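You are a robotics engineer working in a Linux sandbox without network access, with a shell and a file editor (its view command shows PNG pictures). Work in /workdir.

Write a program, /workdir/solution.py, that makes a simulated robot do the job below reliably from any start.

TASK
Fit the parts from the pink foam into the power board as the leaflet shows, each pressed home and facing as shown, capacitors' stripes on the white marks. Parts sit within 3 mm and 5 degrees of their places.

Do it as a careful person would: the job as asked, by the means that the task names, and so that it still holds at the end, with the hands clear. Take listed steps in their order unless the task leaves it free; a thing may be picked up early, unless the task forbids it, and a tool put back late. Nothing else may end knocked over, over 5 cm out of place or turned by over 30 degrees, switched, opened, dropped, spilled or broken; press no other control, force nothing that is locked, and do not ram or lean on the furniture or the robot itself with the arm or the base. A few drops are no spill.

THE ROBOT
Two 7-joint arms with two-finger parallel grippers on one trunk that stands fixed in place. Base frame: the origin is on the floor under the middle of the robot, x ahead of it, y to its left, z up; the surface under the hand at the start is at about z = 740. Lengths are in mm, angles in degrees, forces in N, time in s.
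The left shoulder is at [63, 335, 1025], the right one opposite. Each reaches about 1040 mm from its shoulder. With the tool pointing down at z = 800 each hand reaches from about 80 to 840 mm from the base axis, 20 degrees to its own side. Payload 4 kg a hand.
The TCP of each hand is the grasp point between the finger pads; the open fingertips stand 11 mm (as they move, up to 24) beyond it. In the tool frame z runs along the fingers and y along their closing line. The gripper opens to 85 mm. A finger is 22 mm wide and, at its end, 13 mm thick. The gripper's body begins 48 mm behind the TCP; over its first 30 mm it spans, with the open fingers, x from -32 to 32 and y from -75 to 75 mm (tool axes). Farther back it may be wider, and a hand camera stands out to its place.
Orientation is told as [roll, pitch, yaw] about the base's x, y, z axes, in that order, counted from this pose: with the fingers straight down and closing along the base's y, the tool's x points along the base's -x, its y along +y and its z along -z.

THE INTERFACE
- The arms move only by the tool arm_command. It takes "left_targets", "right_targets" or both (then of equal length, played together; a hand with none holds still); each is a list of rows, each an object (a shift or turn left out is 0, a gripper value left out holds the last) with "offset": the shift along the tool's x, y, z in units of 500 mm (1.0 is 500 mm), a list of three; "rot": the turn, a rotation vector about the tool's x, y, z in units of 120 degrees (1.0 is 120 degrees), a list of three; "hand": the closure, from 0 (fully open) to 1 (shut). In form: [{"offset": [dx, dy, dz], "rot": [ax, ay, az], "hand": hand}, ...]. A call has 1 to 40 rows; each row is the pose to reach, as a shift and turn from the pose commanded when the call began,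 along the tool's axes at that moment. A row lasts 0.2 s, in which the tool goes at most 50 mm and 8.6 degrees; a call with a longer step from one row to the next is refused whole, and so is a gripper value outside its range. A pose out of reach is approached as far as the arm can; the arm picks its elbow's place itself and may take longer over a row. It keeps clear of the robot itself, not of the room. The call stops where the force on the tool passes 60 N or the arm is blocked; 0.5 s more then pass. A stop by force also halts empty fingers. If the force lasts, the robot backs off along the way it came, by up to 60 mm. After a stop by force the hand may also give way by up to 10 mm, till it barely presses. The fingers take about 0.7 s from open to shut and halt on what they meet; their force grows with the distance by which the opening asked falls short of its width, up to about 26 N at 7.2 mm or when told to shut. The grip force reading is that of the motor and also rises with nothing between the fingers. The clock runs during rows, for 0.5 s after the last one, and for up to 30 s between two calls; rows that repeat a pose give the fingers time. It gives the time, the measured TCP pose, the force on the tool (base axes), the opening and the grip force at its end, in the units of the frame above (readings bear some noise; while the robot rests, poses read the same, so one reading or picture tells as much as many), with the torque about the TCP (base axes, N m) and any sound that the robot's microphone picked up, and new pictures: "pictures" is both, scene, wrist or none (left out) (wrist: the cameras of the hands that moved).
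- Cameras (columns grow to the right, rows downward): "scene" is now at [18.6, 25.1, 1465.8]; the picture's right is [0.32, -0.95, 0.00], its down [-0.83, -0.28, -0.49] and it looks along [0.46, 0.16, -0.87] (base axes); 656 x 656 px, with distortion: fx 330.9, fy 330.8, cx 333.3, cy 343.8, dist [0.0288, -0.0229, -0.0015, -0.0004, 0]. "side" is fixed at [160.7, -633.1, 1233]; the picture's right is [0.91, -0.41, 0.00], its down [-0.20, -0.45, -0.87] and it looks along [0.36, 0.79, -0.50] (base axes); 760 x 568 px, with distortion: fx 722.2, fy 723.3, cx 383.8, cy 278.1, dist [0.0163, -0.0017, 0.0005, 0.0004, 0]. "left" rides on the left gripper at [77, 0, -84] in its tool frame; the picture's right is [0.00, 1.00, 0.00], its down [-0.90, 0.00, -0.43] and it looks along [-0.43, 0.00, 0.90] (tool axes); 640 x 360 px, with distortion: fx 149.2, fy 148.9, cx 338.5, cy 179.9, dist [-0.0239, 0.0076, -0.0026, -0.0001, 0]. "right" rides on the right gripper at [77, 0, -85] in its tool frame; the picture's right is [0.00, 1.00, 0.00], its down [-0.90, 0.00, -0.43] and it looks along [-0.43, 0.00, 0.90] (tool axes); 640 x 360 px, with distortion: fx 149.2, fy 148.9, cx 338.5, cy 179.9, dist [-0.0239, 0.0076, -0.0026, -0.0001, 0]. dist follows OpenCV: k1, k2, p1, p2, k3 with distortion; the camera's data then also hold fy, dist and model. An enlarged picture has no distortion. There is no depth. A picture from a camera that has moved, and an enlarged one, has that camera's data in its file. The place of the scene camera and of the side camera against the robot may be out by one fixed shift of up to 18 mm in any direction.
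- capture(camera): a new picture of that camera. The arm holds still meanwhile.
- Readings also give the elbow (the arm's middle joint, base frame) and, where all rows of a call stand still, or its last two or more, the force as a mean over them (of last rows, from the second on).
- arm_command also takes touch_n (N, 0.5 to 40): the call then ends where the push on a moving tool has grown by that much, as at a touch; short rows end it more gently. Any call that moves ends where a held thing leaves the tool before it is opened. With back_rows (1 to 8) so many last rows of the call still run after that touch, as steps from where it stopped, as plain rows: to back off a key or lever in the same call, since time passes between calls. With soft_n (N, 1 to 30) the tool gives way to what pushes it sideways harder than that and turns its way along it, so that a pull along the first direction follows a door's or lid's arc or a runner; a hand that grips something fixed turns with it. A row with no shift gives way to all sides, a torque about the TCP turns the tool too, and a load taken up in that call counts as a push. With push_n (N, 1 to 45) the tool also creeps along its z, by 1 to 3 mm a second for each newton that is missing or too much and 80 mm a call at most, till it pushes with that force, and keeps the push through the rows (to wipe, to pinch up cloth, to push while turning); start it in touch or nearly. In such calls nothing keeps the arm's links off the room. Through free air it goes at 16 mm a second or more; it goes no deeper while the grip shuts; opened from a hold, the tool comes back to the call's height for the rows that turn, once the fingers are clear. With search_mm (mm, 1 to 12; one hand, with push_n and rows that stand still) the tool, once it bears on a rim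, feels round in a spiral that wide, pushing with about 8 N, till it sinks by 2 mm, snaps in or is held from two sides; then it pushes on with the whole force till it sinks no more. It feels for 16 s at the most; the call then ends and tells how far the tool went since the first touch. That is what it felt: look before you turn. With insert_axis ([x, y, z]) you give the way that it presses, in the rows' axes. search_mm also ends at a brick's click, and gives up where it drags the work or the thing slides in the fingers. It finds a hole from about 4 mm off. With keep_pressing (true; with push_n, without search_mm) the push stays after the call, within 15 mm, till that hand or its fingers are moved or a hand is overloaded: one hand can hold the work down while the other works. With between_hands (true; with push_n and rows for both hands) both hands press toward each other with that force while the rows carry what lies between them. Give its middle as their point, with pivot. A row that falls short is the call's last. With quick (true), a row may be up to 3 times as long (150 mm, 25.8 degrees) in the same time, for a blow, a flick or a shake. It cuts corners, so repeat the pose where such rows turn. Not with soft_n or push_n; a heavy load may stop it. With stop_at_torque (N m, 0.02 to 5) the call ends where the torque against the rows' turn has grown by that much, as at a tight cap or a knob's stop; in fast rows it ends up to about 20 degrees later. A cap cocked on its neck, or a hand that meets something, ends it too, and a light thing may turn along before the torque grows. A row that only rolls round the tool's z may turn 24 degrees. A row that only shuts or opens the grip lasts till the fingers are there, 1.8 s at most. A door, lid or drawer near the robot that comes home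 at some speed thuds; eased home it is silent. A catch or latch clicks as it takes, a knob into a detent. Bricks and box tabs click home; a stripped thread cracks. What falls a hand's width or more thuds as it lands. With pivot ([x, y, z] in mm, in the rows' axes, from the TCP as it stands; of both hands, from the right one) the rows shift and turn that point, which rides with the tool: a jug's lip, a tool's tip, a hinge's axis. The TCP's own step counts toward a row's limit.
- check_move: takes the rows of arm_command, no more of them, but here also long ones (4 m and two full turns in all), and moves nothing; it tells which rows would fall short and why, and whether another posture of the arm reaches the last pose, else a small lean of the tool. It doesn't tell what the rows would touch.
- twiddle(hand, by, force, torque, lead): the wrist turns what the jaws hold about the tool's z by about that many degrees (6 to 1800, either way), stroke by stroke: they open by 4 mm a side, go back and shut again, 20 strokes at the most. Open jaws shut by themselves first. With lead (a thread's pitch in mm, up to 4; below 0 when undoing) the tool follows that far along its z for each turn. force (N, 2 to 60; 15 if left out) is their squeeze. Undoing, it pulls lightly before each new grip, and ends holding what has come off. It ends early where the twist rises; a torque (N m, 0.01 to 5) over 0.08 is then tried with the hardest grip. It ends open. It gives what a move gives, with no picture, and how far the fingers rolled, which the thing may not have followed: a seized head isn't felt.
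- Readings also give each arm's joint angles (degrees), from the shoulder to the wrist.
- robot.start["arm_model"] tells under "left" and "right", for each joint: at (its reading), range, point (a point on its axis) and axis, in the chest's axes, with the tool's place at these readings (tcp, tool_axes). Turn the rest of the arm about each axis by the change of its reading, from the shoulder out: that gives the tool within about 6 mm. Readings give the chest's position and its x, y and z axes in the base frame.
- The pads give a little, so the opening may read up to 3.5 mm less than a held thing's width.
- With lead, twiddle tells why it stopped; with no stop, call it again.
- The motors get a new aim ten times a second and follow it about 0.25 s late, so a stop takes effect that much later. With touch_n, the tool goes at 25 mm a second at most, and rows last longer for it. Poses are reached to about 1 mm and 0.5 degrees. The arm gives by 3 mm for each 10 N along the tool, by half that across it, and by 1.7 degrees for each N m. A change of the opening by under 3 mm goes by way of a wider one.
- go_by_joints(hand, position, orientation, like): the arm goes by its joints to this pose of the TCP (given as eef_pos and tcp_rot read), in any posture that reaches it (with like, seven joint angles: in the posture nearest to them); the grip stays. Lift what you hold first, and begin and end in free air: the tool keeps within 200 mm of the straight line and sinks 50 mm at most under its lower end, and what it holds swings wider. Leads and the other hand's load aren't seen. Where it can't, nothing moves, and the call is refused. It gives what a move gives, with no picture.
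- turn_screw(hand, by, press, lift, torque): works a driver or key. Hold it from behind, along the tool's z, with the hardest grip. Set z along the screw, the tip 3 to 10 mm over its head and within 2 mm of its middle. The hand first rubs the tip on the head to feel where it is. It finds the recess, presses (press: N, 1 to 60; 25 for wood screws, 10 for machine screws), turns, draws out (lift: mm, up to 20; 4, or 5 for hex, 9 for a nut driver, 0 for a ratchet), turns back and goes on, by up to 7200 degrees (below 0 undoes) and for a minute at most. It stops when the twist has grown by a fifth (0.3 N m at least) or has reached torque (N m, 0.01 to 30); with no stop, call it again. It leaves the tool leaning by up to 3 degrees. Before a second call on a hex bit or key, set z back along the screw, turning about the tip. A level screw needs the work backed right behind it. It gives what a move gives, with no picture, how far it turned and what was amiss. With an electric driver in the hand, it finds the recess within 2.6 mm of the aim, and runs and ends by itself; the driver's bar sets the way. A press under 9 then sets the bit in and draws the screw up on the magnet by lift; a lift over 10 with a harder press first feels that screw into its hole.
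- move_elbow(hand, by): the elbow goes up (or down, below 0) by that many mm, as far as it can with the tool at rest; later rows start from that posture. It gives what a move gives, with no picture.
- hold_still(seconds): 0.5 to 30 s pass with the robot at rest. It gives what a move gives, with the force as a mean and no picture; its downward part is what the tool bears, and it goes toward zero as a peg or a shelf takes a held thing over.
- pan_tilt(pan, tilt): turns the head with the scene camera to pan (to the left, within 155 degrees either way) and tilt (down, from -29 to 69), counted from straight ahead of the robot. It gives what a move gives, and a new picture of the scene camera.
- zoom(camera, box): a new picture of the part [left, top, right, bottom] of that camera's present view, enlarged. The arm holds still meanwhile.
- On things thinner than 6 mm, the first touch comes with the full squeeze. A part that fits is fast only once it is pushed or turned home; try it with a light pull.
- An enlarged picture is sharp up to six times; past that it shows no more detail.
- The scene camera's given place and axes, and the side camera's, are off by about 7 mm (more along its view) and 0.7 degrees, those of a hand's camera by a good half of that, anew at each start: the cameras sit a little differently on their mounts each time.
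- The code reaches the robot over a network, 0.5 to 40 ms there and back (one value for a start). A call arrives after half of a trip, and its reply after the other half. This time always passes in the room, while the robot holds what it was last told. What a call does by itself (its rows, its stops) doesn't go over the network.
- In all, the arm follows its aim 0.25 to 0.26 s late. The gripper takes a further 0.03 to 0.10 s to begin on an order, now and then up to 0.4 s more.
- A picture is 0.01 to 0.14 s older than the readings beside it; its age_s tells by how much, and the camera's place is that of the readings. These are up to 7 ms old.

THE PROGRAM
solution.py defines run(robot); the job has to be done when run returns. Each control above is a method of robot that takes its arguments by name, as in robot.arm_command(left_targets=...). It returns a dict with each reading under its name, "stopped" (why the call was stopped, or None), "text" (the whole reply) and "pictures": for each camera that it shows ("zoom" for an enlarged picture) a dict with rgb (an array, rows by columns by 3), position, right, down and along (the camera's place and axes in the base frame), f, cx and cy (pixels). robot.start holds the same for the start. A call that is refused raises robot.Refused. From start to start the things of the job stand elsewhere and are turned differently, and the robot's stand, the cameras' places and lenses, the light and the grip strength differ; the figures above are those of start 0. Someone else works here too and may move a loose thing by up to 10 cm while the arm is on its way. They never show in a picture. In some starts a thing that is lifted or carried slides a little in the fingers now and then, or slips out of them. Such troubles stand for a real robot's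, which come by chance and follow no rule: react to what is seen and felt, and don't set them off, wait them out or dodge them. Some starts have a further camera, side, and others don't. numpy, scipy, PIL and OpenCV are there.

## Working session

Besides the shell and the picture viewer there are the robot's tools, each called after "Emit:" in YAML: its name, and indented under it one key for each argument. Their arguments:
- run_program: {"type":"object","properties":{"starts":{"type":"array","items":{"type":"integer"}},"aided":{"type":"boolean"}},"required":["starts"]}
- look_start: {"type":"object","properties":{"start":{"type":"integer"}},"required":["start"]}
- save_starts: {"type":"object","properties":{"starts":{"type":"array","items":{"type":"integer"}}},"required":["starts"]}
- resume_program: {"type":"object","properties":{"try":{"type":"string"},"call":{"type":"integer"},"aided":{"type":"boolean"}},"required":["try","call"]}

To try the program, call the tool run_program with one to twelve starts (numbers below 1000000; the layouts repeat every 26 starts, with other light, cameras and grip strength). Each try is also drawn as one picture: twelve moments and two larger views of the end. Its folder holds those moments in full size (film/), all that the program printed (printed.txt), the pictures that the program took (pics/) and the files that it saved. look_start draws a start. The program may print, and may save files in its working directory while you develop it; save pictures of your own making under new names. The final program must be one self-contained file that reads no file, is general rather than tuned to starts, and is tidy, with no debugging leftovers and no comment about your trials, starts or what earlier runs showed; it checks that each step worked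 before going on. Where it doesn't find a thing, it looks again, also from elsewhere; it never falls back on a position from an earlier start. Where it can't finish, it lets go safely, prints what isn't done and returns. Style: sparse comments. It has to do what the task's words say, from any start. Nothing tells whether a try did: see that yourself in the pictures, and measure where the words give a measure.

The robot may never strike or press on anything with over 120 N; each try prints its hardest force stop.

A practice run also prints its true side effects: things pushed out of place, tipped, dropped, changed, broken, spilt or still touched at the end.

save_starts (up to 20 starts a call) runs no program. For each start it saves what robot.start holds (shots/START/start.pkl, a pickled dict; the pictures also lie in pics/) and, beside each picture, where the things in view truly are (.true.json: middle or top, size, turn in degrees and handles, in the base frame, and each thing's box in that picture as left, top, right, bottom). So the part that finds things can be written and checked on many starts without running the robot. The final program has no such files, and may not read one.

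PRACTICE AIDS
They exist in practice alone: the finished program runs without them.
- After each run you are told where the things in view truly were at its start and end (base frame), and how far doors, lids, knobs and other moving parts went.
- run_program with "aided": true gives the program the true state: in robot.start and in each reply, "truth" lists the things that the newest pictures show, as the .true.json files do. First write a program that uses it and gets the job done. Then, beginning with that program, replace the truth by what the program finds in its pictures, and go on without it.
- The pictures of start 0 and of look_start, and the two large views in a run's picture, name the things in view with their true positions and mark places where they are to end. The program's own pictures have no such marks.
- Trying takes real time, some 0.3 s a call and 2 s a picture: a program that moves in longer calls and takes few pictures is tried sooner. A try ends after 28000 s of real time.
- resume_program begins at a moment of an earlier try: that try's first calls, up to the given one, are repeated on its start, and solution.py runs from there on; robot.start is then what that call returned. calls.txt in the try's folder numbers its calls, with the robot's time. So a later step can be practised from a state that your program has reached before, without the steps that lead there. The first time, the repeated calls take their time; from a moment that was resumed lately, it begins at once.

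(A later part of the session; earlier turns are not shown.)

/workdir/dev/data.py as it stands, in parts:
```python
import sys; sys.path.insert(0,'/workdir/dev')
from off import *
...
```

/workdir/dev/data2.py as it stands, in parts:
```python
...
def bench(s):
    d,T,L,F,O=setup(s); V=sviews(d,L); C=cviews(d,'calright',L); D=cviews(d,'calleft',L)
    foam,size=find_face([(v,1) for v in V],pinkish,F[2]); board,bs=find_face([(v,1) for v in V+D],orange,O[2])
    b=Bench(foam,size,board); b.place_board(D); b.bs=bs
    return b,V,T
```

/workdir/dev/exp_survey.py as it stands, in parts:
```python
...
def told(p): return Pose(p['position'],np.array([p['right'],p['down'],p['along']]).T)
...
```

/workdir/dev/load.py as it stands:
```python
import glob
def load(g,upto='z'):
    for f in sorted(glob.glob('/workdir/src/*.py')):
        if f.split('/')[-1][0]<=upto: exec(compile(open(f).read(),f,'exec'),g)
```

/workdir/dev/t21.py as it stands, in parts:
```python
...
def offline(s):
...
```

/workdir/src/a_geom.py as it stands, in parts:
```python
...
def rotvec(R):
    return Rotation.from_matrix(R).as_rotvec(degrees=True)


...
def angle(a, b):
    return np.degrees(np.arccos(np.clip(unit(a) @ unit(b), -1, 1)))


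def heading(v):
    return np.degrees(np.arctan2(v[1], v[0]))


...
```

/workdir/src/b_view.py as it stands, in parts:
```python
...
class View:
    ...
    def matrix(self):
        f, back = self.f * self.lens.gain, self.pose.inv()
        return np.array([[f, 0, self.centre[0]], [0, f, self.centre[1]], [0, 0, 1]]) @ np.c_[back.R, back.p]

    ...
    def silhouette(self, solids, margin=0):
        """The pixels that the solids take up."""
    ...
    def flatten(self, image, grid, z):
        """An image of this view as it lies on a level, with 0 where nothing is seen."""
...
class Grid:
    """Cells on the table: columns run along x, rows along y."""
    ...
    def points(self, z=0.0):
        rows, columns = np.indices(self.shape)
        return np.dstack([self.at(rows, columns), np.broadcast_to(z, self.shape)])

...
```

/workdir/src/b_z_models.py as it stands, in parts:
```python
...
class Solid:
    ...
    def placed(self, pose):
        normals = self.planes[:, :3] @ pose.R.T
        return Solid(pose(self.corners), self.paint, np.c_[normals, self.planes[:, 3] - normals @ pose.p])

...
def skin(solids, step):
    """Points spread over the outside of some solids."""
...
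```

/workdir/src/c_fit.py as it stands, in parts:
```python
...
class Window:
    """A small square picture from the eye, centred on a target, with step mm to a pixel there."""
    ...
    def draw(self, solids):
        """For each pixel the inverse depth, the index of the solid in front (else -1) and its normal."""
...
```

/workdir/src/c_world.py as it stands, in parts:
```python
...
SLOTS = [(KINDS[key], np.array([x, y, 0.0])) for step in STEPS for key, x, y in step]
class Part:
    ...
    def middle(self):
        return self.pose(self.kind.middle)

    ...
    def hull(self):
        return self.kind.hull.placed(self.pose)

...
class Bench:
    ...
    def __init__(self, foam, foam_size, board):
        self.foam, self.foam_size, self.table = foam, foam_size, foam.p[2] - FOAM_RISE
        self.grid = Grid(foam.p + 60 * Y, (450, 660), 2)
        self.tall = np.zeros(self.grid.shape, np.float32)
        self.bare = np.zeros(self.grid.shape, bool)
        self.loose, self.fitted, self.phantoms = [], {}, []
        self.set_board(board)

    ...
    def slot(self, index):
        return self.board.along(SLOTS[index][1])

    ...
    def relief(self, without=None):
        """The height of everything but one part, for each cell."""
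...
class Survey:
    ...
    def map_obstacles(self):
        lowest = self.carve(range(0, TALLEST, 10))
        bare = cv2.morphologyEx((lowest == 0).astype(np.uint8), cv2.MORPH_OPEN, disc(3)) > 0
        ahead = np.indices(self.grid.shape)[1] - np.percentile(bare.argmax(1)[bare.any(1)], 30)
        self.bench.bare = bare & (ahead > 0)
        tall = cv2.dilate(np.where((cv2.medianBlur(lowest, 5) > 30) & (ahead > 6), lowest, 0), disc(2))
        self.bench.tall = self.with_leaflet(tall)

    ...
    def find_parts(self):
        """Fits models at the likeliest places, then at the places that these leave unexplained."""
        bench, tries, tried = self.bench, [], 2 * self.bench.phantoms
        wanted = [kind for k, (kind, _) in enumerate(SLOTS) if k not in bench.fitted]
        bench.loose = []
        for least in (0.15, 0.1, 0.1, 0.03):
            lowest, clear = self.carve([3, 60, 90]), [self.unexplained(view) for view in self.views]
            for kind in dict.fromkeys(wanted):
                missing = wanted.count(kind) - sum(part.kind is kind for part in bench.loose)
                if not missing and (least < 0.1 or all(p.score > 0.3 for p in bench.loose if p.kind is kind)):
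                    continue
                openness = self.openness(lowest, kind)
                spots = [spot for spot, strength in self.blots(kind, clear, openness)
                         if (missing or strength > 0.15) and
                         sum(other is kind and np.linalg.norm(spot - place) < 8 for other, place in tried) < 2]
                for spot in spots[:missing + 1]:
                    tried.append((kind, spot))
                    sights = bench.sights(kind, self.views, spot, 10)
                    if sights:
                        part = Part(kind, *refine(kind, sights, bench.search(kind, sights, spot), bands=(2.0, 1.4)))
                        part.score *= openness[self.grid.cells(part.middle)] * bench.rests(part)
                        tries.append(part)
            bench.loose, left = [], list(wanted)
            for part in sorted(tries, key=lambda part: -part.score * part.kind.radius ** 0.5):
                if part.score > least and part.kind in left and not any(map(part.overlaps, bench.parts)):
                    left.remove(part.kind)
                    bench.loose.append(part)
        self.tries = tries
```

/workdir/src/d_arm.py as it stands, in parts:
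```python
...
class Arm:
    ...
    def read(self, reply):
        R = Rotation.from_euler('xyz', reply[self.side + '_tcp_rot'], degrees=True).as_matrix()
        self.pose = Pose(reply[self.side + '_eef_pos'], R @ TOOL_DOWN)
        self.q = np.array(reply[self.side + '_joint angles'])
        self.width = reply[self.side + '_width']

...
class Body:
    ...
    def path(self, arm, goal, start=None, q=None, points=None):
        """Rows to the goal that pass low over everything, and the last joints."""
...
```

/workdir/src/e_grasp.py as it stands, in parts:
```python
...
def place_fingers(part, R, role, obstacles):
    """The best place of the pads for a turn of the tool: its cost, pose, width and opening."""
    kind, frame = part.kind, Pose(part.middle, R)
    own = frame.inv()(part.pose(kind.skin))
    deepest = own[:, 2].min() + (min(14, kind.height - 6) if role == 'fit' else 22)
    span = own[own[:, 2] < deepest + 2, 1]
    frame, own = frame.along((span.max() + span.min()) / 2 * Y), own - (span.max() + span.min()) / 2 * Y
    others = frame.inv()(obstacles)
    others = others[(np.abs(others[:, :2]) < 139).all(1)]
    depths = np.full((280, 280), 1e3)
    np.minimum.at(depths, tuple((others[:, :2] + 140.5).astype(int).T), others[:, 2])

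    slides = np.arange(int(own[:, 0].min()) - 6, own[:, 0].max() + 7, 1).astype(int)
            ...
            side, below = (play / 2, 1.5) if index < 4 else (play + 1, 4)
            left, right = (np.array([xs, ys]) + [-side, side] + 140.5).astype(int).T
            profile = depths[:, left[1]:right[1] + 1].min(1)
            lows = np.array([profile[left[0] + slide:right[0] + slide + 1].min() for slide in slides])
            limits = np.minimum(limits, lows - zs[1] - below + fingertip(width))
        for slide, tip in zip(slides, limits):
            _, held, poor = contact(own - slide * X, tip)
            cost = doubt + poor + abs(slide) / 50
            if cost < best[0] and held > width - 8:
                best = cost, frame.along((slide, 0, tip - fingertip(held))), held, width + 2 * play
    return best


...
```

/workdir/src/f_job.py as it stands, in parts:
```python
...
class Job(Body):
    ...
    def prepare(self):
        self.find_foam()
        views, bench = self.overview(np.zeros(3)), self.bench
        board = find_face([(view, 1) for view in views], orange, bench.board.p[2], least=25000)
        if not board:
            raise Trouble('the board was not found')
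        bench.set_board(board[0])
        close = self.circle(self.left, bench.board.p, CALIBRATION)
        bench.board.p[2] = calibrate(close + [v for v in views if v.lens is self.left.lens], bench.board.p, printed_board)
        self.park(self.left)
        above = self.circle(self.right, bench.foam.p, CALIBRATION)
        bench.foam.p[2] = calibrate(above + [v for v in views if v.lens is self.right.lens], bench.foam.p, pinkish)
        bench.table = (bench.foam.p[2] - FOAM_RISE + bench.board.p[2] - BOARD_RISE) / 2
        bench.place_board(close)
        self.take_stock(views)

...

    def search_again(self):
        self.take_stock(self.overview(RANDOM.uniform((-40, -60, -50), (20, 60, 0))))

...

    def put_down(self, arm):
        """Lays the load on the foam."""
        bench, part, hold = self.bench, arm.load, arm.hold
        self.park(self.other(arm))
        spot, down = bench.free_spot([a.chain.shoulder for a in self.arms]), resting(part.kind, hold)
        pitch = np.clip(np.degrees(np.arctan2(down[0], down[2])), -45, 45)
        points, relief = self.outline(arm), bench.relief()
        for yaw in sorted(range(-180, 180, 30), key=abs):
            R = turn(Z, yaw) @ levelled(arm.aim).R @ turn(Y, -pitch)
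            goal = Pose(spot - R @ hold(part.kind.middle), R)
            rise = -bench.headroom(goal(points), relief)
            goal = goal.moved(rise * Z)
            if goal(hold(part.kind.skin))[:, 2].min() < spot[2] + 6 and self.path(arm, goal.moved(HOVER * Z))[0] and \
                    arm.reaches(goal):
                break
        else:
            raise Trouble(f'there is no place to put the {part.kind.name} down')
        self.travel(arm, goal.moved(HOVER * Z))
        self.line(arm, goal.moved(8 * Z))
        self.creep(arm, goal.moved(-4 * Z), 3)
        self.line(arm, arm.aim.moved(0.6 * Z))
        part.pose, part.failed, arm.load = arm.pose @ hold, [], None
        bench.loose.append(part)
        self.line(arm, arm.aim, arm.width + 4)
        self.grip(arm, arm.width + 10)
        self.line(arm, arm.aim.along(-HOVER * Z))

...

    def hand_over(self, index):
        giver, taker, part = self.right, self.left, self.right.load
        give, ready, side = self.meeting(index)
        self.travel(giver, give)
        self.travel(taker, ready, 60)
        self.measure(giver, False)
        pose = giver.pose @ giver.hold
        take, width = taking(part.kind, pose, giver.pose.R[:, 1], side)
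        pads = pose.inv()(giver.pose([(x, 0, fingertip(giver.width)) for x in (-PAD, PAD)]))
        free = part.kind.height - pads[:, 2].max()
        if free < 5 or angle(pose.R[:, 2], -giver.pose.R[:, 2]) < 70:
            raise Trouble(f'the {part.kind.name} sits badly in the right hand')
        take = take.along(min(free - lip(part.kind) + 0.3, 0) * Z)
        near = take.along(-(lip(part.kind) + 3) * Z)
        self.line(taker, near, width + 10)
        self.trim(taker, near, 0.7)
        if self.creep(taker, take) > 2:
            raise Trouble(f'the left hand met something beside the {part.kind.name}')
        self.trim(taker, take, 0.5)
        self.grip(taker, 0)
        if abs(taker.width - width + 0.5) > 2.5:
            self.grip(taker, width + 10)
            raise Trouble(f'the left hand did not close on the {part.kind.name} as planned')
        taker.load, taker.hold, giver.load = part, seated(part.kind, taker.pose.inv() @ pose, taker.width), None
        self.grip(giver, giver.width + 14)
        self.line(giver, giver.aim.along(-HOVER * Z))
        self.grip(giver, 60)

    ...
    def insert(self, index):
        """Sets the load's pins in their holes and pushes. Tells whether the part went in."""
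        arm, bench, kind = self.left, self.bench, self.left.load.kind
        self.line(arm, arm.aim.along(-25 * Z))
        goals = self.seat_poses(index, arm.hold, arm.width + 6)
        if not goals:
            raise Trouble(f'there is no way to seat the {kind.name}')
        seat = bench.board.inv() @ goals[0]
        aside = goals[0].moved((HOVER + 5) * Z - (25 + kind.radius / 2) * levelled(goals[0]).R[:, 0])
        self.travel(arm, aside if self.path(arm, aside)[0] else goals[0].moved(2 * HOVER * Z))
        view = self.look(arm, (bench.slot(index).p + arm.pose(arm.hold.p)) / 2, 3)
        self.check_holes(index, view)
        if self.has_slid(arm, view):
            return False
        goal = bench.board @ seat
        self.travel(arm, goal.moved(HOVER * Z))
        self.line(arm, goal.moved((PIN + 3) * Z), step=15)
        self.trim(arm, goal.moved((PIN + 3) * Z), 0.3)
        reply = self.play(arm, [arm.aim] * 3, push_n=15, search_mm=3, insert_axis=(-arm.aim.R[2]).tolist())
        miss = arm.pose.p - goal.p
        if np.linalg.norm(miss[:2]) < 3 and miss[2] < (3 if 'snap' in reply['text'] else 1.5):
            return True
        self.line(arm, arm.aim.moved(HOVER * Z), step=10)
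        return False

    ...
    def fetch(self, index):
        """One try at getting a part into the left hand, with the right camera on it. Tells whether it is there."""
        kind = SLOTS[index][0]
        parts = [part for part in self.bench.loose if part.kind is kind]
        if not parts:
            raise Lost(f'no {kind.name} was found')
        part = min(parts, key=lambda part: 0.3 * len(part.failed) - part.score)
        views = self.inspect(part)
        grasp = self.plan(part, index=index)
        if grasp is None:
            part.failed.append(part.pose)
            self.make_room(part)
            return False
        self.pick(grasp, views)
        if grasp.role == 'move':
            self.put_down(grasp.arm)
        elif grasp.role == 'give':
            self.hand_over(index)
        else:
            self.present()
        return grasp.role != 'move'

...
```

```bash
cd /workdir && python3 - <<'E'
s=open('/workdir/src/e_grasp.py').read()
s=s.replace('''    own = frame.inv()(part.pose(kind.skin))
    deepest''','''    endwise = abs(R[:, 1] @ part.pose.R[:, 2]) > 0.9
    own = frame.inv()(part.pose(kind.skin[endwise | (kind.skin[:, 2] > 0)]))
    deepest''')
s=s.replace("held > width - 8:","held > width - (1 if endwise else 7):")
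open('/workdir/src/e_grasp.py','w').write(s)
s=open('/workdir/src/c_world.py').read()
s=s.replace('''        bench.loose = []
        for least''','''        for part in bench.loose:
            sights = bench.sights(part.kind, self.views, part.middle, without=part)
            if sights:
                pose, score = refine(part.kind, sights, part.pose, (1, 1, 1, 3, 3, 3), bands=(2.0, 1.4))
                tries += [part] if score > 0.15 else []
                part.score = score
        bench.loose = list(tries)
        for least''')
s=s.replace("        self.tries = tries\n","")
s=s.replace('''        self.bare = np.zeros(self.grid.shape, bool)
''','').replace('''        self.bench.bare = bare & (ahead > 0)
''','')
open('/workdir/src/c_world.py','w').write(s)
E
cat > dev/harness.py <<'E'
"""Development harness: runs the job with logging and fit overlays."""
import sys, os, time, pickle, traceback; sys.path.insert(0,'/workdir/dev')
import load, spy
load.load(globals())
np.set_printoptions(precision=1,suppress=True,linewidth=200)
KEY={k:n for n,k in KINDS.items()}
_run=run; S=None; COUNT=[0]; CTX=[]; SHOTS=[]
def ev(*a):
    S.log('>>',*a)
    with open('events.txt','a') as f: print('#%d'%S.n,*a,file=f)
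def ov(sight,kind,pose,label,size=200):
    view=sight.view; reach=kind.radius*1.25+4
    w=Window(view.pose.p,pose(kind.middle),reach,reach/(size//2)*0.9999)
    im=cv2.warpPerspective(view.rgb,view.matrix[:,:3]@w.to_ray,(w.size,)*2,flags=cv2.INTER_CUBIC|cv2.WARP_INVERSE_MAP)
    near,owner,normal=w.draw([s.placed(pose) for s in kind.solids])
    e=np.zeros(near.shape,bool)
    for a,b in((np.s_[1:],np.s_[:-1]),(np.s_[:,1:],np.s_[:,:-1])):
        e[a]|=(owner[a]!=owner[b])|((owner[a]>=0)&((normal[a]*normal[b]).sum(-1)<0.8))
    im[e]=(im[e]*0.5+np.array([255,0,255])*0.5).astype(np.uint8)
    cv2.putText(im,label,(2,12),0,0.4,(0,0,0),3); cv2.putText(im,label,(2,12),0,0.4,(255,255,255),1)
    return im[:size,:size]
def dump(name,kind,sights,pose0,pose,kw):
    """What is needed to repeat a fit offline."""
    vs=[dict(file=s.view.file,fix=(s.view.lens.fix.p,s.view.lens.fix.R),gain=s.view.lens.gain,told=(s.view.told.p,s.view.told.R),f=s.view.f,centre=s.view.centre,
             covers=[(c.corners.astype(np.float32),c.paint,c.planes.astype(np.float32)) for c in s.covers]) for s in sights]
    with open('fits.pkl','ab') as f: pickle.dump(dict(name=name,n=S.n,kind=KEY[kind],views=vs,pose0=(pose0.p,pose0.R),pose=(pose.p,pose.R),kw=kw),f)
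_settle=settle
def settle(kind,sights,pose,turns_over=True,**kw):
    t=time.process_time(); r=_settle(kind,sights,pose,turns_over,**kw); name=CTX[-1]
    d=pose.inv()@r[0]
    ev(' fit',name,KEY[kind],'score %.2f margin %.2f'%r[1:],'mid',r[0](kind.middle),'z',(r[0].R[:,2]*10),'d',d(kind.middle)-kind.middle,rotvec(d.R),'cpu %.1f'%(time.process_time()-t))
    os.makedirs('fit',exist_ok=True)
    cv2.imwrite('fit/%04d_%s_%s.jpg'%(S.n,name,KEY[kind]),np.hstack([ov(s,kind,r[0],'%d %s %.2f %.2f'%(S.n,name[:4],*r[1:])) for s in sights])[...,::-1])
    dump(name,kind,sights,pose,r[0],dict(kw,turns_over=turns_over))
    return r
_refine=refine
def refine(kind,sights,pose,*a,**kw):
    r=_refine(kind,sights,pose,*a,**kw)
    if CTX and sys._getframe(1).f_code.co_name in('pick','has_slid'):
        name=sys._getframe(1).f_code.co_name; d=pose.inv()@r[0]
        ev(' fit',name,KEY[kind],'score %.2f'%r[1],'d',d(kind.middle)-kind.middle,rotvec(d.R))
        os.makedirs('fit',exist_ok=True)
        cv2.imwrite('fit/%04d_%s_%s.jpg'%(S.n,name,KEY[kind]),np.hstack([ov(s,kind,r[0],'%d %s %.2f'%(S.n,name[:4],r[1])) for s in sights])[...,::-1])
        dump(name,kind,sights,pose,r[0],kw)
    return r
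_view=View.__init__
def view_init(self,picture,*a,**k): _view(self,picture,*a,**k); self.file=S.zooms if S else 0
View.__init__=view_init
def wrapm(name,after=None):
    fn=getattr(Job,name)
    def w(self,*a,**k):
        CTX.append(name); S.tag=name
        try: r=fn(self,*a,**k)
        except Trouble as e:
            if not getattr(e,'told',0): ev('TROUBLE in',name,type(e).__name__,e); e.told=1
            raise
        finally: CTX.pop()
        if after: after(self,r,*a,**k)
        return r
    setattr(Job,name,w)
def stock(j,r,views):
    b=j.bench; ev('stock',len(b.loose),'foam',b.foam.p,b.foam_size,'board',b.board.p,'%.1f'%heading(b.board.R[:,0]),'table %.1f'%b.table,' '.join('%s%.2f%s'%(KEY[p.kind],p.score,p.middle.round().astype(int)) for p in b.loose),'cpu %.0f'%time.process_time())
    g=Grid(b.foam.p+[0,60,0],(300,480),1.0); acc=np.zeros(g.shape+(3,),np.float32); wt=np.zeros(g.shape,np.float32)
    for v in views:
        f=v.flatten(v.rgb,g,748); m=v.flatten((~v.silhouette(v.covers,5)).astype(np.float32),g,748)>.99
        ww=(m*np.exp(-(np.linalg.norm(g.points(740)-v.pose.p,axis=-1)-300)/8)).astype(np.float32); acc+=f*ww[...,None]; wt+=ww
    im=(acc/np.maximum(wt,1e-35)[...,None]).astype(np.uint8)
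    for p in b.loose: cv2.polylines(im,[cv2.convexHull(((p.hull.corners[:,:2]-g.low)/g.step).astype(np.int32))],True,(255,0,255),1)
    im=np.rot90(im,1)[:,::-1].copy()
    for p in b.loose:
        c=(p.middle[:2]-g.low)/g.step; cv2.putText(im,KEY[p.kind],(int(g.shape[0]-c[1])+12,int(g.shape[1]-c[0])-8),0,.45,(255,255,255),1)
    cv2.imwrite('stock_%04d.jpg'%S.n,im[...,::-1])
    cv2.imwrite('relief_%04d.png'%S.n,np.rot90(np.clip((b.relief()-b.table)*1.5,0,255).astype(np.uint8),1)[:,::-1])
def planned(j,g,part,*a,**k):
    b=j.bench
    with open('plans.pkl','ab') as f: pickle.dump(dict(n=S.n,foam=(b.foam.p,b.foam.R),size=b.foam_size,board=(b.board.p,b.board.R),table=b.table,tall=cv2.imencode('.png',np.clip(b.tall,0,255).astype(np.uint8))[1],
        parts=[(KEY[p.kind],p.pose.p,p.pose.R) for p in b.loose],which=b.loose.index(part),fitted=list(b.fitted),arms=[(a.q,a.aim.p,a.aim.R) for a in j.arms],k=k),f)
    ev('plan',KEY[part.kind],'NONE' if g is None else f'{g.role} {g.arm.side} cost {g.cost:.1f} tilt {angle(g.pose.R[:,2],-Z):.0f} w {g.width:.1f}/{g.opening:.0f} at {g.pose.p}')
class Enough(Exception): pass
def fitted(j,r,index):
    ev('== fit',index,KEY[SLOTS[index][0]],'DONE' if index in j.bench.fitted else 'not yet','clock',S.clock,'cpu %.0f'%time.process_time(),'q3',j.left.q[2],j.right.q[2])
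    if len(j.bench.fitted)>=LIMIT or time.time()-S.t0>SECONDS: raise Enough()
def held(j,r,*a):
    for arm in j.arms:
        if arm.load: ev(' held',arm.side,'w',arm.width,'at',arm.hold.p,'z',arm.hold.R[:,2]*10)
wrapm('take_stock',stock); wrapm('plan',planned); wrapm('fit',fitted); wrapm('pick',held); wrapm('hand_over',held)
_ch=Job.check_holes
def ch(self,index,view):
    p=self.bench.board.p.copy(); r=_ch(self,index,view); ev(' holes',r,self.bench.board.p-p); return r
Job.check_holes=ch
_creep=Job.creep
def cr(self,arm,goal,*a):
    r=_creep(self,arm,goal,*a); ev(' creep',CTX[-1],'short %.1f'%r,'err',arm.pose.p-goal.p); return r
Job.creep=cr
wrapm('insert',lambda j,r,index: ev(' insert',r,'part at',j.bench.slot(index).inv()((j.left.pose@j.left.hold).p),S.last))
for n in('prepare','inspect','put_down','measure','present','press','let_go','search_again','make_room','fetch','meeting'): wrapm(n)
LIMIT=99; SECONDS=1e9
def run(robot):
    global S
    S=spy.Spy(robot)
    try: _run(S)
    except Enough: pass
    except Exception:
        ev('CRASH',traceback.format_exc()); print('CRASH')
    ev('end clock',S.clock,'real %.0f'%(time.time()-S.t0),'cpu %.0f'%time.process_time())
E
cat > dev/spy.py <<'E'
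"""Development wrapper: logs every call."""
import pickle, time, numpy as np
SKIP=('left_','right_','chest','head','clock','left joints','right joints','left pose','right pose')
class Spy:
    def __init__(s,robot):
        s.r=robot; s.start=robot.start; s.Refused=robot.Refused; s.n=0; s.zooms=0; s.clock=0; s.last=''; s.tag=None; s.f=open('log.txt','a'); s.t0=time.time(); s.truth=robot.start.get('truth')
        with open('start.pkl','wb') as f: pickle.dump(robot.start,f)
    def log(s,*a): print(*a,file=s.f,flush=True)
    def __getattr__(s,name):
        fn=getattr(s.r,name)
        def call(**kw):
            try: r=fn(**kw)
            except s.Refused as e:
                s.log('REFUSED',name,e); raise
            s.n+=1; s.truth=r.get('truth',s.truth); s.clock=r.get('clock',s.clock); s.zooms+=name=='zoom'
            rec={k:v for k,v in r.items() if k not in('pictures','text')}
            rec['pics']={c:{k:v for k,v in p.items() if k!='rgb'} for c,p in r['pictures'].items()}
            rec.update(n=s.n,name=name,kw={k:v for k,v in kw.items() if not k.endswith('targets')},tag=s.tag)
            with open('recs.pkl','ab') as f: pickle.dump(rec,f)
            ex=[l[:110] for l in r['text'].split('\n') if not l.startswith(SKIP)]
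            o=''
            for h in('left','right'):
                if h+'_targets' in kw or kw.get('hand')==h:
                    o+=f" {h[0].upper()}{len(kw.get(h+'_targets',[]))} {r[h+'_eef_pos']} {r[h+'_tcp_rot']} F{r.get(h+'_mean force',r[h+'_ft_force'])} w{r[h+'_width']} q{np.round(r[h+'_joint angles']).astype(int)}"
            if name=='zoom': ex=[kw['camera'],s.zooms]
            if 'push_n' in kw: s.last=' '.join(ex)[:170]
            s.log(f"#{s.n} {name[:4]} t={r.get('clock','')} rt={time.time()-s.t0:.0f}",o,{k:v for k,v in kw.items() if k.endswith(('_n','_mm'))} or '',*ex)
            return r
        return call
E
cat > solution.py <<'E'
import sys; sys.path.insert(0,'/workdir/dev')
import harness
harness.LIMIT=3; harness.SECONDS=700
run=harness.run
E
cd dev && OMP_NUM_THREADS=1 python3 -c "import harness"
```

```text
(no output)
```

Emit:
run_program:
  starts: [2,10]
  aided: true

```text
start 2: the program ran to its end; ended at 655 s after 470 calls; force stops 0; side effects: none; picture: runs/014_start2/film.png
truly, at the start (base frame, mm): bare power board middle [459.0, 258.0, 755.0], turned 74.0 degrees; mains connector middle [318.0, -354.0, 745.0], turned 167.0 degrees; output connector middle [568.0, 47.0, 745.0], turned -165.0 degrees; mains capacitor middle [327.0, 52.0, 745.0], turned 38.0 degrees; mains capacitor middle [343.0, -288.0, 745.0], turned -170.0 degrees; film capacitor middle [601.0, -12.0, 744.0], turned -12.0 degrees; relay middle [300.0, -156.0, 747.0], turned -134.0 degrees; rectifier middle [443.0, -95.0, 760.0], turned -90.0 degrees; electrolytic capacitor middle [562.0, 13.0, 747.0], turned 114.0 degrees; electrolytic capacitor middle [474.0, -310.0, 747.0], turned -170.0 degrees; electrolytic capacitor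 middle [491.0, -60.0, 764.0], turned -65.0 degrees; electrolytic capacitor middle [587.0, -288.0, 748.0], turned -123.0 degrees; electrolytic capacitor middle [266.0, -212.0, 748.0], turned 125.0 degrees; line choke middle [549.0, -184.0, 749.0], turned 91.0 degrees; line choke middle [302.0, -22.0, 749.0], turned -72.0 degrees; standby transformer middle [297.0, -243.0, 751.0], turned -59.0 degrees
truly, at the end (base frame, mm): bare power board middle [459.0, 258.0, 755.0], turned 74.0 degrees; mains connector middle [490.0, 142.0, 773.0], turned -106.0 degrees; output connector middle [468.0, 363.0, 773.0], turned -106.0 degrees; mains capacitor middle [327.0, 52.0, 745.0], turned 38.0 degrees; mains capacitor middle [343.0, -288.0, 745.0], turned -170.0 degrees; film capacitor middle [385.0, -135.0, 765.0], turned -67.0 degrees; relay middle [300.0, -156.0, 747.0], turned -134.0 degrees; rectifier middle [443.0, -95.0, 760.0], turned -90.0 degrees; electrolytic capacitor middle [562.0, 13.0, 747.0], turned 114.0 degrees; electrolytic capacitor middle [474.0, -310.0, 747.0], turned -170.0 degrees; electrolytic capacitor middle [491.0, -60.0, 764.0], turned -65.0 degrees; electrolytic capacitor middle [587.0, -288.0, 748.0], turned -123.0 degrees; electrolytic capacitor middle [266.0, -212.0, 748.0], turned 125.0 degrees; line choke middle [549.0, -184.0, 749.0], turned 91.0 degrees; line choke middle [302.0, -22.0, 749.0], turned -72.0 degrees; standby transformer middle [297.0, -243.0, 751.0], turned -59.0 degrees
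trying again: the film capacitor did not go into its holes
trying again: there is no way to hand the film capacitor over
trying again: there is no way to hand the film capacitor over
trying again: the right arm found no way back
trying again: the film capacitor is out of reach
trying again: the right arm found no way back
trying again: the right arm found no way back
trying again: the film capacitor is out of reach
trying again: the right arm found no way back
trying again: the right arm found no way back
trying again: the right arm found no way back
trying again: the right arm found no way back
trying again: the right arm found no way back
trying again: the right arm found no way back
trying again: the right arm found no way back
trying again: the right arm found no way back
trying again: the right arm found no way back
trying again: the right arm found no way back
trying again: the right arm found no way back
trying again: the right arm found no way back
trying again: the right arm found no way back
trying again: the right arm found no way back
trying again: the right arm found no way back
trying again: the right arm found no way back
stopped: a step of the leaflet could not be finished
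CRASH

start 10: the program ran to its end; ended at 1215 s after 552 calls; force stops 0; side effects: none; picture: runs/014_start10/film.png
truly, at the start (base frame, mm): bare power board middle [348.0, 244.0, 755.0], turned 0.0 degrees; mains connector middle [361.0, -285.0, 745.0], turned 163.0 degrees; output connector middle [512.0, -344.0, 745.0], turned -169.0 degrees; mains capacitor middle [525.0, 25.0, 745.0], turned 55.0 degrees; mains capacitor middle [269.0, -36.0, 759.0], turned 152.0 degrees; film capacitor middle [242.0, -115.0, 744.0], turned 20.0 degrees; relay middle [353.0, -82.0, 760.0], turned 78.0 degrees; rectifier middle [393.0, -95.0, 760.0], turned -90.0 degrees; electrolytic capacitor middle [249.0, -166.0, 746.0], turned 142.0 degrees; electrolytic capacitor middle [516.0, 92.0, 747.0], turned 39.0 degrees; electrolytic capacitor middle [353.0, -129.0, 764.0], turned 115.0 degrees; electrolytic capacitor middle [346.0, 58.0, 748.0], turned 107.0 degrees; electrolytic capacitor middle [301.0, -291.0, 748.0], turned -30.0 degrees; line choke middle [501.0, -151.0, 749.0], turned 96.0 degrees; line choke middle [535.0, -183.0, 749.0], turned -73.0 degrees; standby transformer middle [226.0, 87.0, 751.0], turned 29.0 degrees
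truly, at the end (base frame, mm): bare power board middle [348.0, 244.0, 755.0], turned 0.0 degrees; mains connector middle [332.0, -194.0, 758.0], turned 162.0 degrees; output connector middle [512.0, -344.0, 745.0], turned -169.0 degrees; mains capacitor middle [525.0, 25.0, 745.0], turned 55.0 degrees; mains capacitor middle [269.0, -38.0, 759.0], turned 156.0 degrees; film capacitor middle [242.0, -115.0, 744.0], turned 20.0 degrees; relay middle [353.0, -82.0, 760.0], turned 78.0 degrees; rectifier middle [393.0, -95.0, 760.0], turned -90.0 degrees; electrolytic capacitor middle [249.0, -166.0, 746.0], turned 142.0 degrees; electrolytic capacitor middle [516.0, 92.0, 747.0], turned 39.0 degrees; electrolytic capacitor middle [353.0, -129.0, 763.0], turned 115.0 degrees; electrolytic capacitor middle [346.0, 58.0, 748.0], turned 107.0 degrees; electrolytic capacitor middle [301.0, -291.0, 748.0], turned -30.0 degrees; line choke middle [501.0, -151.0, 749.0], turned 96.0 degrees; line choke middle [535.0, -183.0, 749.0], turned -73.0 degrees; standby transformer middle [226.0, 87.0, 751.0], turned 29.0 degrees
trying again: there is no way to hand the mains connector over
trying again: there is no way to hand the mains connector over
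trying again: there is no way to hand the mains connector over
trying again: there is no way to hand the mains connector over
trying again: there is no way to hand the mains connector over
trying again: there is no way to hand the mains connector over
trying again: there is no way to hand the mains connector over
trying again: there is no way to hand the mains connector over
trying again: there is no way to hand the mains connector over
trying again: there is no way to hand the mains connector over
trying again: there is no way to hand the mains connector over
trying again: there is no way to hand the mains connector over
trying again: there is no way to hand the mains connector over
trying again: there is no way to hand the mains connector over
trying again: there is no way to hand the mains connector over
trying again: there is no way to hand the mains connector over
trying again: there is no way to hand the mains connector over
trying again: there is no way to hand the mains connector over
trying again: there is no way to hand the mains connector over
trying again: there is no way to hand the mains connector over
stopped: a step of the leaflet could not be finished
not fitted: mains connector, output connector, film capacitor, mains capacitor, mains capacitor, rectifier, relay, blue capacitor, blue capacitor, green capacitor, green capacitor, green capacitor, line choke, line choke, standby transformer, main transformer, heat sink, heat sink, bulk capacitor
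```

```bash
cd /workdir/runs && head -70 014_start2/events.txt | cut -c1-330; echo; head -24 014_start10/events.txt | cut -c1-330
```

```text
#58 stock 19 foam [ 424.  -120.   752.7] [194. 266.] board [458.9 257.9 769.7] 74.1 table 739.7 T10.36[ 424 -212  767] HS0.38[ 426 -285  748] LF0.43[306 -21 749] LF0.42[ 547 -184  749] C10.35[568 -51 755] AC0.49[ 318 -357  746] BD0.41[444 -95 763] C30.38[ 476 -313  746] C20.33[ 591 -289  747] T20.34[ 300 -242  751] RY0.33[ 303 -
#65  fit inspect AC score 0.45 margin 0.04 mid [ 317.9 -357.1  745.4] z [-2.2 -9.7 -0.2] d [-0.1  0.2 -0. ] [  -0.3   -2.1 -178.9] cpu 0.9
#65 plan AC give right cost 3.8 tilt 14 w 14.0/20 at [ 320.9 -340.3  768.7]
#67  fit pick AC score 0.37 d [ 0.2  0.3 -0.2] [-0.8  0.2  0.2]
#71  creep pick short -1.2 err [ 0.4 -1.1 -0.9]
#75  held right w 13.9 at [-5.   0.  25.1] z [-9.7  0.   2.5]
#81  fit measure AC score 0.24 margin 0.29 mid [ 408.3 -118.7  818.6] z [1.5 7.8 6.1] d [-0.2 -0.8  0. ] [-0.9  0.5  0.1] cpu 0.2
#84  creep hand_over short -0.6 err [ 0.1 -0.6 -0.3]
#89  held left w 9.8 at [ 0.1 -0.  31.6] z [  0.1   0.  -10. ]
#91  fit measure AC score 0.27 margin 0.28 mid [ 408.3 -118.1  818.5] z [1.5 7.8 6.1] d [ 0.1 -0.6  0.2] [-0.2  0.1  0. ] cpu 0.2
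#94  holes True [ 0.2 -0.3  0. ]
#94  fit has_slid AC score -0.17 d [ 1.2 -0.4  0.9] [ 0.3 10.2 -0.3]
#100  insert True part at [-0.1 -0.1  0.8] the left tool went since the first touch: [0.1, 0.2, -3.8] heard: snap stopped in row 3 (left hand): it sank and bears again, or is held from two sides; the commanded pos
#105  creep press short 5.8 err [0.  0.  5.8]
#107  fit press AC score 0.15 margin 0.21 mid [490.5 141.  776.4] z [-0.   0.1 10. ] d [-0.6  0.   0.2] [-0.2  0.4  0.6] cpu 0.1
#107 == fit 0 AC DONE clock 153.7 cpu 62 q3 14.1 26.2
#116  fit inspect DC score 0.49 margin 0.10 mid [568.7  43.7 745.8] z [ 2.5 -9.7  0. ] d [-0.  -0.1 -0. ] [  0.1  -0.  179.3] cpu 0.7
#116 plan DC give right cost 1.5 tilt 1 w 22.0/32 at [565.3  55.3 765.9]
#118  fit pick DC score 0.42 d [ 0.4  0.3 -0.6] [ 0.7  0.1 -1.4]
#122  creep pick short -0.5 err [ 0.1  1.1 -0.4]
#128  held right w 22.2 at [-5.4 -0.  21. ] z [-10.  -0.  -0.]
#132  fit measure DC score 0.18 margin 0.12 mid [ 409.9 -118.7  814.3] z [1.8 7.1 6.8] d [ 0.  -0.7  0.7] [ 0.3  0.4 -0.5] cpu 0.2
#137  creep hand_over short 0.9 err [-0.4  0.6  1. ]
#142  held left w 10.2 at [ 0.5  0.  31.9] z [  0.1  -0.  -10. ]
#144  fit measure DC score 0.22 margin 0.28 mid [ 410.1 -119.5  813.8] z [1.8 7.1 6.8] d [-0.4 -0.2 -0.8] [-0.2 -0.1 -0.3] cpu 0.2
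#147  holes True [0.4 0.5 0. ]
#147  fit has_slid DC score -0.01 d [ 0.3 -0.1 -0.1] [ 0.4 -0.5  0.3]
#153  insert True part at [-0.7  0.1  0.3] the left tool went since the first touch: [0.1, 0.0, -3.7] heard: snap stopped in row 3 (left hand): it sank and bears again, or is held from two sides; the commanded pos
#158  creep press short 5.6 err [ 0.7 -0.1  5.6]
#160  fit press DC score 0.21 margin 0.21 mid [468.6 362.4 776.2] z [ 0.1  0.  10. ] d [-1.2 -0.2  0. ] [0.5 0.4 0.3] cpu 0.1
#160 == fit 1 DC DONE clock 221.6 cpu 68 q3 12.6 18.2
#167  fit inspect C4 score 0.34 margin 0.07 mid [600.6 -15.1 744. ] z [-2.1 -9.8 -0.3] d [ 0.  -0.  -0.1] [ -0.8  -0.2 178.4] cpu 0.4
#167 plan C4 give right cost 2.5 tilt 3 w 24.0/30 at [601.9  -4.8 766.6]
#170  fit pick C4 score 0.40 d [-0.5  0.5  0.4] [-2.5 -0.1 -1. ]
#174  creep pick short -0.3 err [ 0.8  1.  -0.1]
#178  held right w 24.1 at [-2.6 -0.  22.3] z [-10.   0.   0.]
#183  fit measure C4 score 0.28 margin 0.29 mid [ 410.4 -119.1  815.8] z [1.9 6.9 7. ] d [ 0.1 -0.8  0.6] [ 1.5  0.3 -1.2] cpu 0.2
#187  creep hand_over short 0.5 err [-1.3 -0.1  1.4]
#194  held left w 9.3 at [ 0.6 -0.  33.8] z [ -0.1   0.  -10. ]
#196  fit measure C4 score 0.13 margin 0.23 mid [ 410.1 -119.1  816. ] z [1.8 6.8 7.1] d [-0.2  0.3  0.2] [ 0.6 -0.8 -0.4] cpu 0.2
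#199  holes True [-0.4 -0.4  0. ]
#199  fit has_slid C4 score -0.01 d [ 0.8  0.7 -0.8] [-0.7 -9.7 -0.1]
#199  insert False part at [-33.6   0.2  50.5] the left tool went since the first touch: [0.1, 0.0, -3.7] heard: snap stopped in row 3 (left hand): it sank and bears again, or is held from two sides; the commanded pos
#205  fit measure C4 score 0.14 margin 0.24 mid [ 408.7 -119.6  816.6] z [1.6 7.1 6.9] d [-0.2  0.3 -0.3] [-0.9  1.6  0.5] cpu 0.2
#208  holes True [0.1 0.2 0. ]
#208  fit has_slid C4 score 0.00 d [ 0.6  0.2 -0.4] [ -0.1 -11.9  -0.3]
#208  insert False part at [-34.4   1.3  50.2] the left tool went since the first touch: [0.1, 0.0, -3.7] heard: snap stopped in row 3 (left hand): it sank and bears again, or is held from two sides; the commanded pos
#214  fit measure C4 score 0.15 margin 0.22 mid [ 409.2 -120.1  815.6] z [1.6 7.  7. ] d [ 0.   0.3 -0.5] [-0.7  0.2  0.3] cpu 0.2
#217  holes True [-0.1 -0.1  0. ]
#217  fit has_slid C4 score -0.01 d [ 1.3 -0.2 -0.5] [ -0.1 -11.   -0.1]
#217  insert False part at [-33.3  -0.8  51.2] the left tool went since the first touch: [0.1, 0.0, -3.7] heard: snap stopped in row 3 (left hand): it sank and bears again, or is held from two sides; the commanded pos
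#221 TROUBLE in fit Trouble the film capacitor did not go into its holes
#229  creep put_down short 7.9 err [-0.4 -2.   7.9]
#242  fit inspect C4 score 0.30 margin 0.07 mid [ 365.9 -136.4  765.1] z [-10.   -0.7  -0.1] d [-0.6  0.3 -0.5] [178.1   1.3  -5.7] cpu 0.3
#242 plan C4 give right cost 1.1 tilt 1 w 9.0/19 at [ 376.7 -135.6  779.7]
#245  fit pick C4 score 0.39 d [ 0.7 -0.   0.1] [ 0.3  0.4 -0.4]
#250  creep pick short -1.2 err [ 2.1 -0.4 -0.9]
#255  held right w 9.0 at [-2.5  0.  14.2] z [-10.  -0.   0.]
#255 TROUBLE in meeting Trouble there is no way to hand the film capacitor over
#260  creep put_down short 4.3 err [ 3.2 -0.1  4.3]
#271  fit inspect C4 score 0.38 margin 0.10 mid [ 385.8 -134.3  765. ] z [-10.   -0.7  -0.1] d [ 0.1  0.  -0. ] [  0.3   0.3 180. ] cpu 0.3
#271 plan C4 give right cost 1.1 tilt 0 w 9.0/19 at [ 396.7 -133.5  779.5]
#273  fit pick C4 score 0.38 d [-0.7 -0.   0.1] [-0.7  0.2 -0.3]
#276  creep pick short -0.0 err [-1.  -1.2  0.1]
#280  held right w 8.9 at [-2.3 -0.  14.6] z [-10.   0.  -0.]
#280 TROUBLE in meeting Trouble there is no way to hand the film capacitor over
#285  creep put_down short 4.2 err [-0.7 -0.4  4.2]
#296  fit inspect C4 score 0.30 margin 0.08 mid [ 382.1 -135.7  764.9] z [-10.   -0.7   0.2] d [0.  0.1 0.1] [   1.     0.1 -179.7] cpu 0.3
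#296 plan C4 move left cost 3.0 tilt 1 w 9.0/19 at [ 382.3 -135.6  779.4]
#296 TROUBLE in pick Trouble the right arm found no way back

#56 stock 19 foam [ 373. -120.  753.] [266. 196.] board [347.4 244.1 769.7] 0.5 table 739.8 HS0.49[301  72 748] C10.39[ 511 -272  756] T10.33[ 234 -226  760] LF0.41[ 497 -151  749] T20.45[223  89 750] DC0.46[ 511 -346  746] HS0.30[463  17 772] BD0.36[393 -95 763] AC0.41[ 360 -287  746] C40.31[ 242 -119  744] C30.31[ 247 -169  74
#62  fit inspect AC score 0.42 margin 0.09 mid [ 359.8 -287.4  745.8] z [-3.  -9.5  0.2] d [ 0. -0.  0.] [ -0.8  -1.  179.5] cpu 0.9
#62 plan AC give right cost 1.8 tilt 3 w 14.0/24 at [ 364.3 -275.7  766.9]
#64  fit pick AC score 0.40 d [-0.1 -0.1 -0.2] [-1.3  0.1  0.2]
#66  creep pick short 0.6 err [-0.  -0.1  0.6]
#69  held right w 14.0 at [-5.4  0.  22. ] z [-10.  -0.   0.]
#69 TROUBLE in meeting Trouble there is no way to hand the mains connector over
#74  creep put_down short 4.8 err [-0.  -0.1  4.8]
#84  fit inspect AC score 0.47 margin 0.03 mid [ 330.2 -196.7  758.9] z [-2.8 -9.6  0.1] d [ 0.1 -0.   0. ] [  0.5   0.6 179.1] cpu 0.7
#84 plan AC give right cost 1.6 tilt 1 w 14.0/24 at [ 333.3 -184.9  779.4]
#86  fit pick AC score 0.48 d [ 0.3 -0.2 -0.2] [ 0.3  0.2 -0.3]
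#89  creep pick short -0.5 err [-0.3  0.1 -0.5]
#92  held right w 14.0 at [-5.6  0.  20.1] z [-10.   0.  -0.]
#92 TROUBLE in meeting Trouble there is no way to hand the mains connector over
#97  creep put_down short 5.0 err [-1.   0.3  5. ]
#107  fit inspect AC score 0.46 margin 0.05 mid [ 330.1 -196.8  758.8] z [-2.8 -9.6  0.1] d [-0.  -0.2 -0.1] [ -0.2   0.6 179.2] cpu 0.9
#107 plan AC give right cost 1.5 tilt 1 w 14.0/24 at [ 333.5 -185.1  779.2]
#109  fit pick AC score 0.44 d [ 0.1  0.1 -0.2] [ 0.3  0.2 -0. ]
#114  creep pick short -0.2 err [ 0.7 -0.6 -0.2]
#119  held right w 13.9 at [-5.9 -0.  20.5] z [-10.   0.  -0.]
#119 TROUBLE in meeting Trouble there is no way to hand the mains connector over
#124  creep put_down short 4.7 err [ 0.8 -1.3  4.7]
#134  fit inspect AC score 0.48 margin 0.04 mid [ 331.2 -197.1  758.7] z [-2.7 -9.6  0.3] d [-0.  -0.   0.1] [  -0.     2.3 -178.8] cpu 0.6
#134 plan AC give right cost 1.9 tilt 3 w 14.0/24 at [ 333.9 -184.7  780.2]
```

```bash
cd /workdir && cat > dev/sheet.py <<'E'
import sys,glob,cv2,numpy as np
# sheet.py run pattern from to [width]
d,pat,a,b=sys.argv[1:5]; W=int(sys.argv[5]) if len(sys.argv)>5 else 1600
fs=[f for dd in d.split(',') for f in sorted(glob.glob(f'/workdir/runs/{dd}/fit/*{pat}*.jpg')) if int(a)<=int(f.split('/')[-1][:4])<=int(b)]
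rows=[[]]; w=0
for f in fs:
    im=cv2.imread(f)
    if w+im.shape[1]>W: rows.append([]); w=0
    rows[-1].append(im); w+=im.shape[1]
M=np.vstack([np.pad(np.hstack(r),((0,2),(0,W-sum(i.shape[1] for i in r)),(0,0))) for r in rows[:7]])
cv2.imwrite('/workdir/pics/sheet.png',M); print(len(fs),len(rows))
E
python3 dev/sheet.py 014_start2 '' 0 200; sed -n '/^#250 /,/^#300 /p' runs/014_start2/log.txt | grep -v '>>' | cut -c1-170 | awk 'NR%2==1' | head -30; grep -E '^#(5[5-9]|6[0-9]) ' runs/014_start10/log.txt | cut -c1-170; ls runs/014_start2/pics | head -80 | tail -5
```

```text
17 4
#250 arm_ t=360.5 rt=539  R9 [378.8, -136.0, 778.8] [0.3, 0.7, -175.9] F[-0.1, 0.2, 0.5] w19.5 q[  74   51   66  122  117  -52 -146] {'touch_n': 5}
#252 arm_ t=361.9 rt=540  R1 [376.8, -135.1, 779.4] [0.3, 0.7, -175.9] F[0.3, 1.2, -0.3] w19.5 q[  74   51   66  122  117  -52 -146] 
#254 arm_ t=363.8 rt=543  R2 [377.2, -136.0, 790.1] [0.3, 0.7, -175.8] F[-0.1, 0.2, 0.2] w9.0 q[  75   50   67  122  119  -53 -147] 
#256 arm_ t=391.4 rt=597  L1 [328.2, 493.3, 1021.2] [0.0, 0.0, -60.0] F[0.22, -0.2, -0.1] w29.2 q[ 17   2  51 110  -2  69 -85] 
#258 arm_ t=393.5 rt=601  R2 [397.8, -133.3, 823.2] [-0.2, -0.1, -175.9] F[-0.7, -0.3, -0.1] w9.0 q[  74   48   70  116  125  -58 -152] 
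#260 arm_ t=395.8 rt=604  R4 [397.3, -133.3, 779.2] [-0.1, -0.1, -175.8] F[-0.2, -0.7, 0.3] w9.0 q[  71   52   64  118  118  -54 -147] {'touch_n': 3} stopped in row 4 (ri
#262 arm_ t=397.4 rt=607  R1 [396.9, -133.4, 779.2] [-0.2, -0.1, -175.8] F[0.3, 0.03, 0.11] w12.9 q[  71   52   64  118  118  -54 -147] 
#264 arm_ t=399.1 rt=608  R1 [397.7, -132.2, 825.0] [-0.3, 0.0, -175.8] F[-0.9, -0.5, 0.7] w22.8 q[  74   47   70  116  125  -58 -152] 
#266 zoom t= rt=611   right 76
#268 zoom t= rt=614   right 77
#270 zoom t= rt=616   right 78
#272 arm_ t=407.1 rt=620  R2 [394.6, -135.4, 825.2] [0.1, 0.4, -175.9] F[0.5, 0.2, 0.6] w19.6 q[  64   36   48  117  141  -44 -167] 
#274 arm_ t=408.0 rt=622  R1 [395.0, -135.9, 807.5] [0.1, 0.4, -175.9] F[1.4, -0.1, 0.2] w19.6 q[  65   39   50  118  135  -44 -162] 
#276 arm_ t=411.0 rt=625  R9 [395.7, -134.7, 779.6] [0.1, 0.4, -175.9] F[-0.3, -1.0, -0.7] w19.6 q[  62   43   46  119  131  -40 -159] {'touch_n': 5}
#278 arm_ t=412.9 rt=627  R1 [396.5, -133.5, 779.6] [0.1, 0.4, -175.9] F[0.0, -0.13, 0.01] w8.9 q[  62   43   47  118  131  -40 -159] 
#280 arm_ t=414.5 rt=630  R1 [396.9, -133.2, 813.6] [0.1, 0.4, -175.9] F[0.3, -0.1, -0.3] w8.9 q[  66   40   53  117  135  -46 -162] 
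#282 arm_ t=437.3 rt=675  R2 [396.2, -132.2, 859.3] [0.1, 0.4, -175.9] F[0.4, 0.1, -0.6] w8.9 q[  74   38   64  115  137  -55 -163] 
#284 arm_ t=439.3 rt=678  R1 [392.5, -134.2, 786.8] [0.0, 0.0, -176.0] F[0.4, 0.0, -0.5] w8.9 q[  67   45   55  119  126  -46 -154] 
#286 arm_ t=441.5 rt=681  R1 [393.0, -134.7, 780.4] [0.0, -0.1, -175.9] F[0.9, 0.7, 0.3] w8.9 q[  67   46   55  119  125  -46 -153] 
#288 arm_ t=443.6 rt=683  R1 [393.0, -134.7, 780.4] [0.0, -0.1, -175.9] F[0.11, -0.13, 0.1] w22.7 q[  67   46   55  119  125  -46 -153] 
#290 arm_ t=446.5 rt=687  R5 [290.5, -104.7, 840.1] [0.1, 0.1, -146.3] F[0.0, 0.2, 0.1] w60.2 q[  87   31   59  128  140  -43 -147] 
#292 arm_ t=448.3 rt=690  R5 [373.5, -232.6, 841.5] [0.2, 0.0, -146.3] F[-0.4, 0.3, -0.2] w60.2 q[  58   30   56  126  142  -42 -122] 
#294 arm_ t=449.7 rt=692  R4 [381.3, -136.3, 834.3] [0.3, 0.0, -146.3] F[0.6, 0.2, 0.0] w60.2 q[  70   36   55  119  139  -47 -135] 
#296 move t=451.8 rt=695  R0 [381.4, -136.5, 834.6] [0.2, 0.1, -146.3] F[-0.4, 0.1, -0.1] w60.2 q[  42   27   15  118  169  -36 -166]  right hand out of reach, approached
#298 arm_ t=455.4 rt=700  R1 [381.2, -136.7, 834.5] [0.2, 0.0, -146.3] F[-0.05, -0.15, -0.26] w66.1 q[  42   27   15  118  169  -36 -166] 
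#300 arm_ t=461.2 rt=709  L1 [328.7, 493.4, 1020.8] [0.0, 0.0, -60.0] F[0.15, -0.22, 0.06] w47.3 q[ 17   3  51 110  -2  69 -85] 
#55 arm_ t=90.3 rt=134  R16 [389.5, -152.1, 899.2] [-0.3, -24.8, -90.0] F[-0.6, -0.2, 0.2] w85.1 q[ 67  34  36 101   1  65  56] 
#56 zoom t= rt=136   right 34
#57 arm_ t=122.7 rt=208  R7 [324.3, -376.7, 822.2] [0.0, 0.2, -60.1] F[-0.4, 0.2, -0.3] w60.6 q[-11  20  -1 136   0  24 130] 
#58 zoom t= rt=210   right 35
#59 arm_ t=124.4 rt=211  R5 [454.9, -301.4, 821.4] [-0.1, 0.2, -60.1] F[0.0, 0.7, 0.8] w60.6 q[  3  31  -1 114   1  36 115] 
#60 zoom t= rt=212   right 36
#61 arm_ t=125.8 rt=214  R4 [360.2, -287.8, 815.8] [0.0, 0.1, -60.1] F[-0.3, -0.2, 0.0] w60.6 q[  8  24   0 131   0  25 112] 
#62 zoom t= rt=215   right 37
#63 arm_ t=129.7 rt=220  R7 [366.0, -275.4, 811.9] [-2.4, -1.5, -107.2] F[-0.5, 0.0, 0.5] w24.3 q[ 20  26  13 128 -11  30  74] 
#64 zoom t= rt=222   right 38
#65 arm_ t=130.6 rt=223  R1 [364.3, -275.9, 779.8] [-2.4, -1.6, -107.2] F[0.5, 0.3, -0.4] w24.3 q[ 18  31  10 129 -13  23  76] 
#66 arm_ t=132.1 rt=224  R5 [364.3, -275.8, 767.5] [-2.4, -1.5, -107.2] F[0.5, 0.0, -0.8] w24.3 q[ 17  33   9 130 -14  21  76] {'touch_n': 5}
#67 arm_ t=133.0 rt=225  R1 [364.3, -275.8, 767.5] [-2.4, -1.5, -107.2] F[0.08, 0.06, -0.18] w14.0 q[ 17  33   9 130 -14  21  76] 
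#68 arm_ t=133.9 rt=226  R2 [364.3, -275.5, 777.5] [-2.4, -1.5, -107.2] F[-0.3, -0.7, -1.5] w14.0 q[ 18  32  10 129 -13  23  76] 
#69 arm_ t=134.7 rt=228  R1 [364.4, -276.1, 802.4] [-2.4, -1.5, -107.1] F[-0.2, 0.5, -0.1] w14.0 q[ 20  28  13 128 -12  28  76] 
062_zoom.png
064_zoom.json
064_zoom.png
067_zoom.json
067_zoom.png
```

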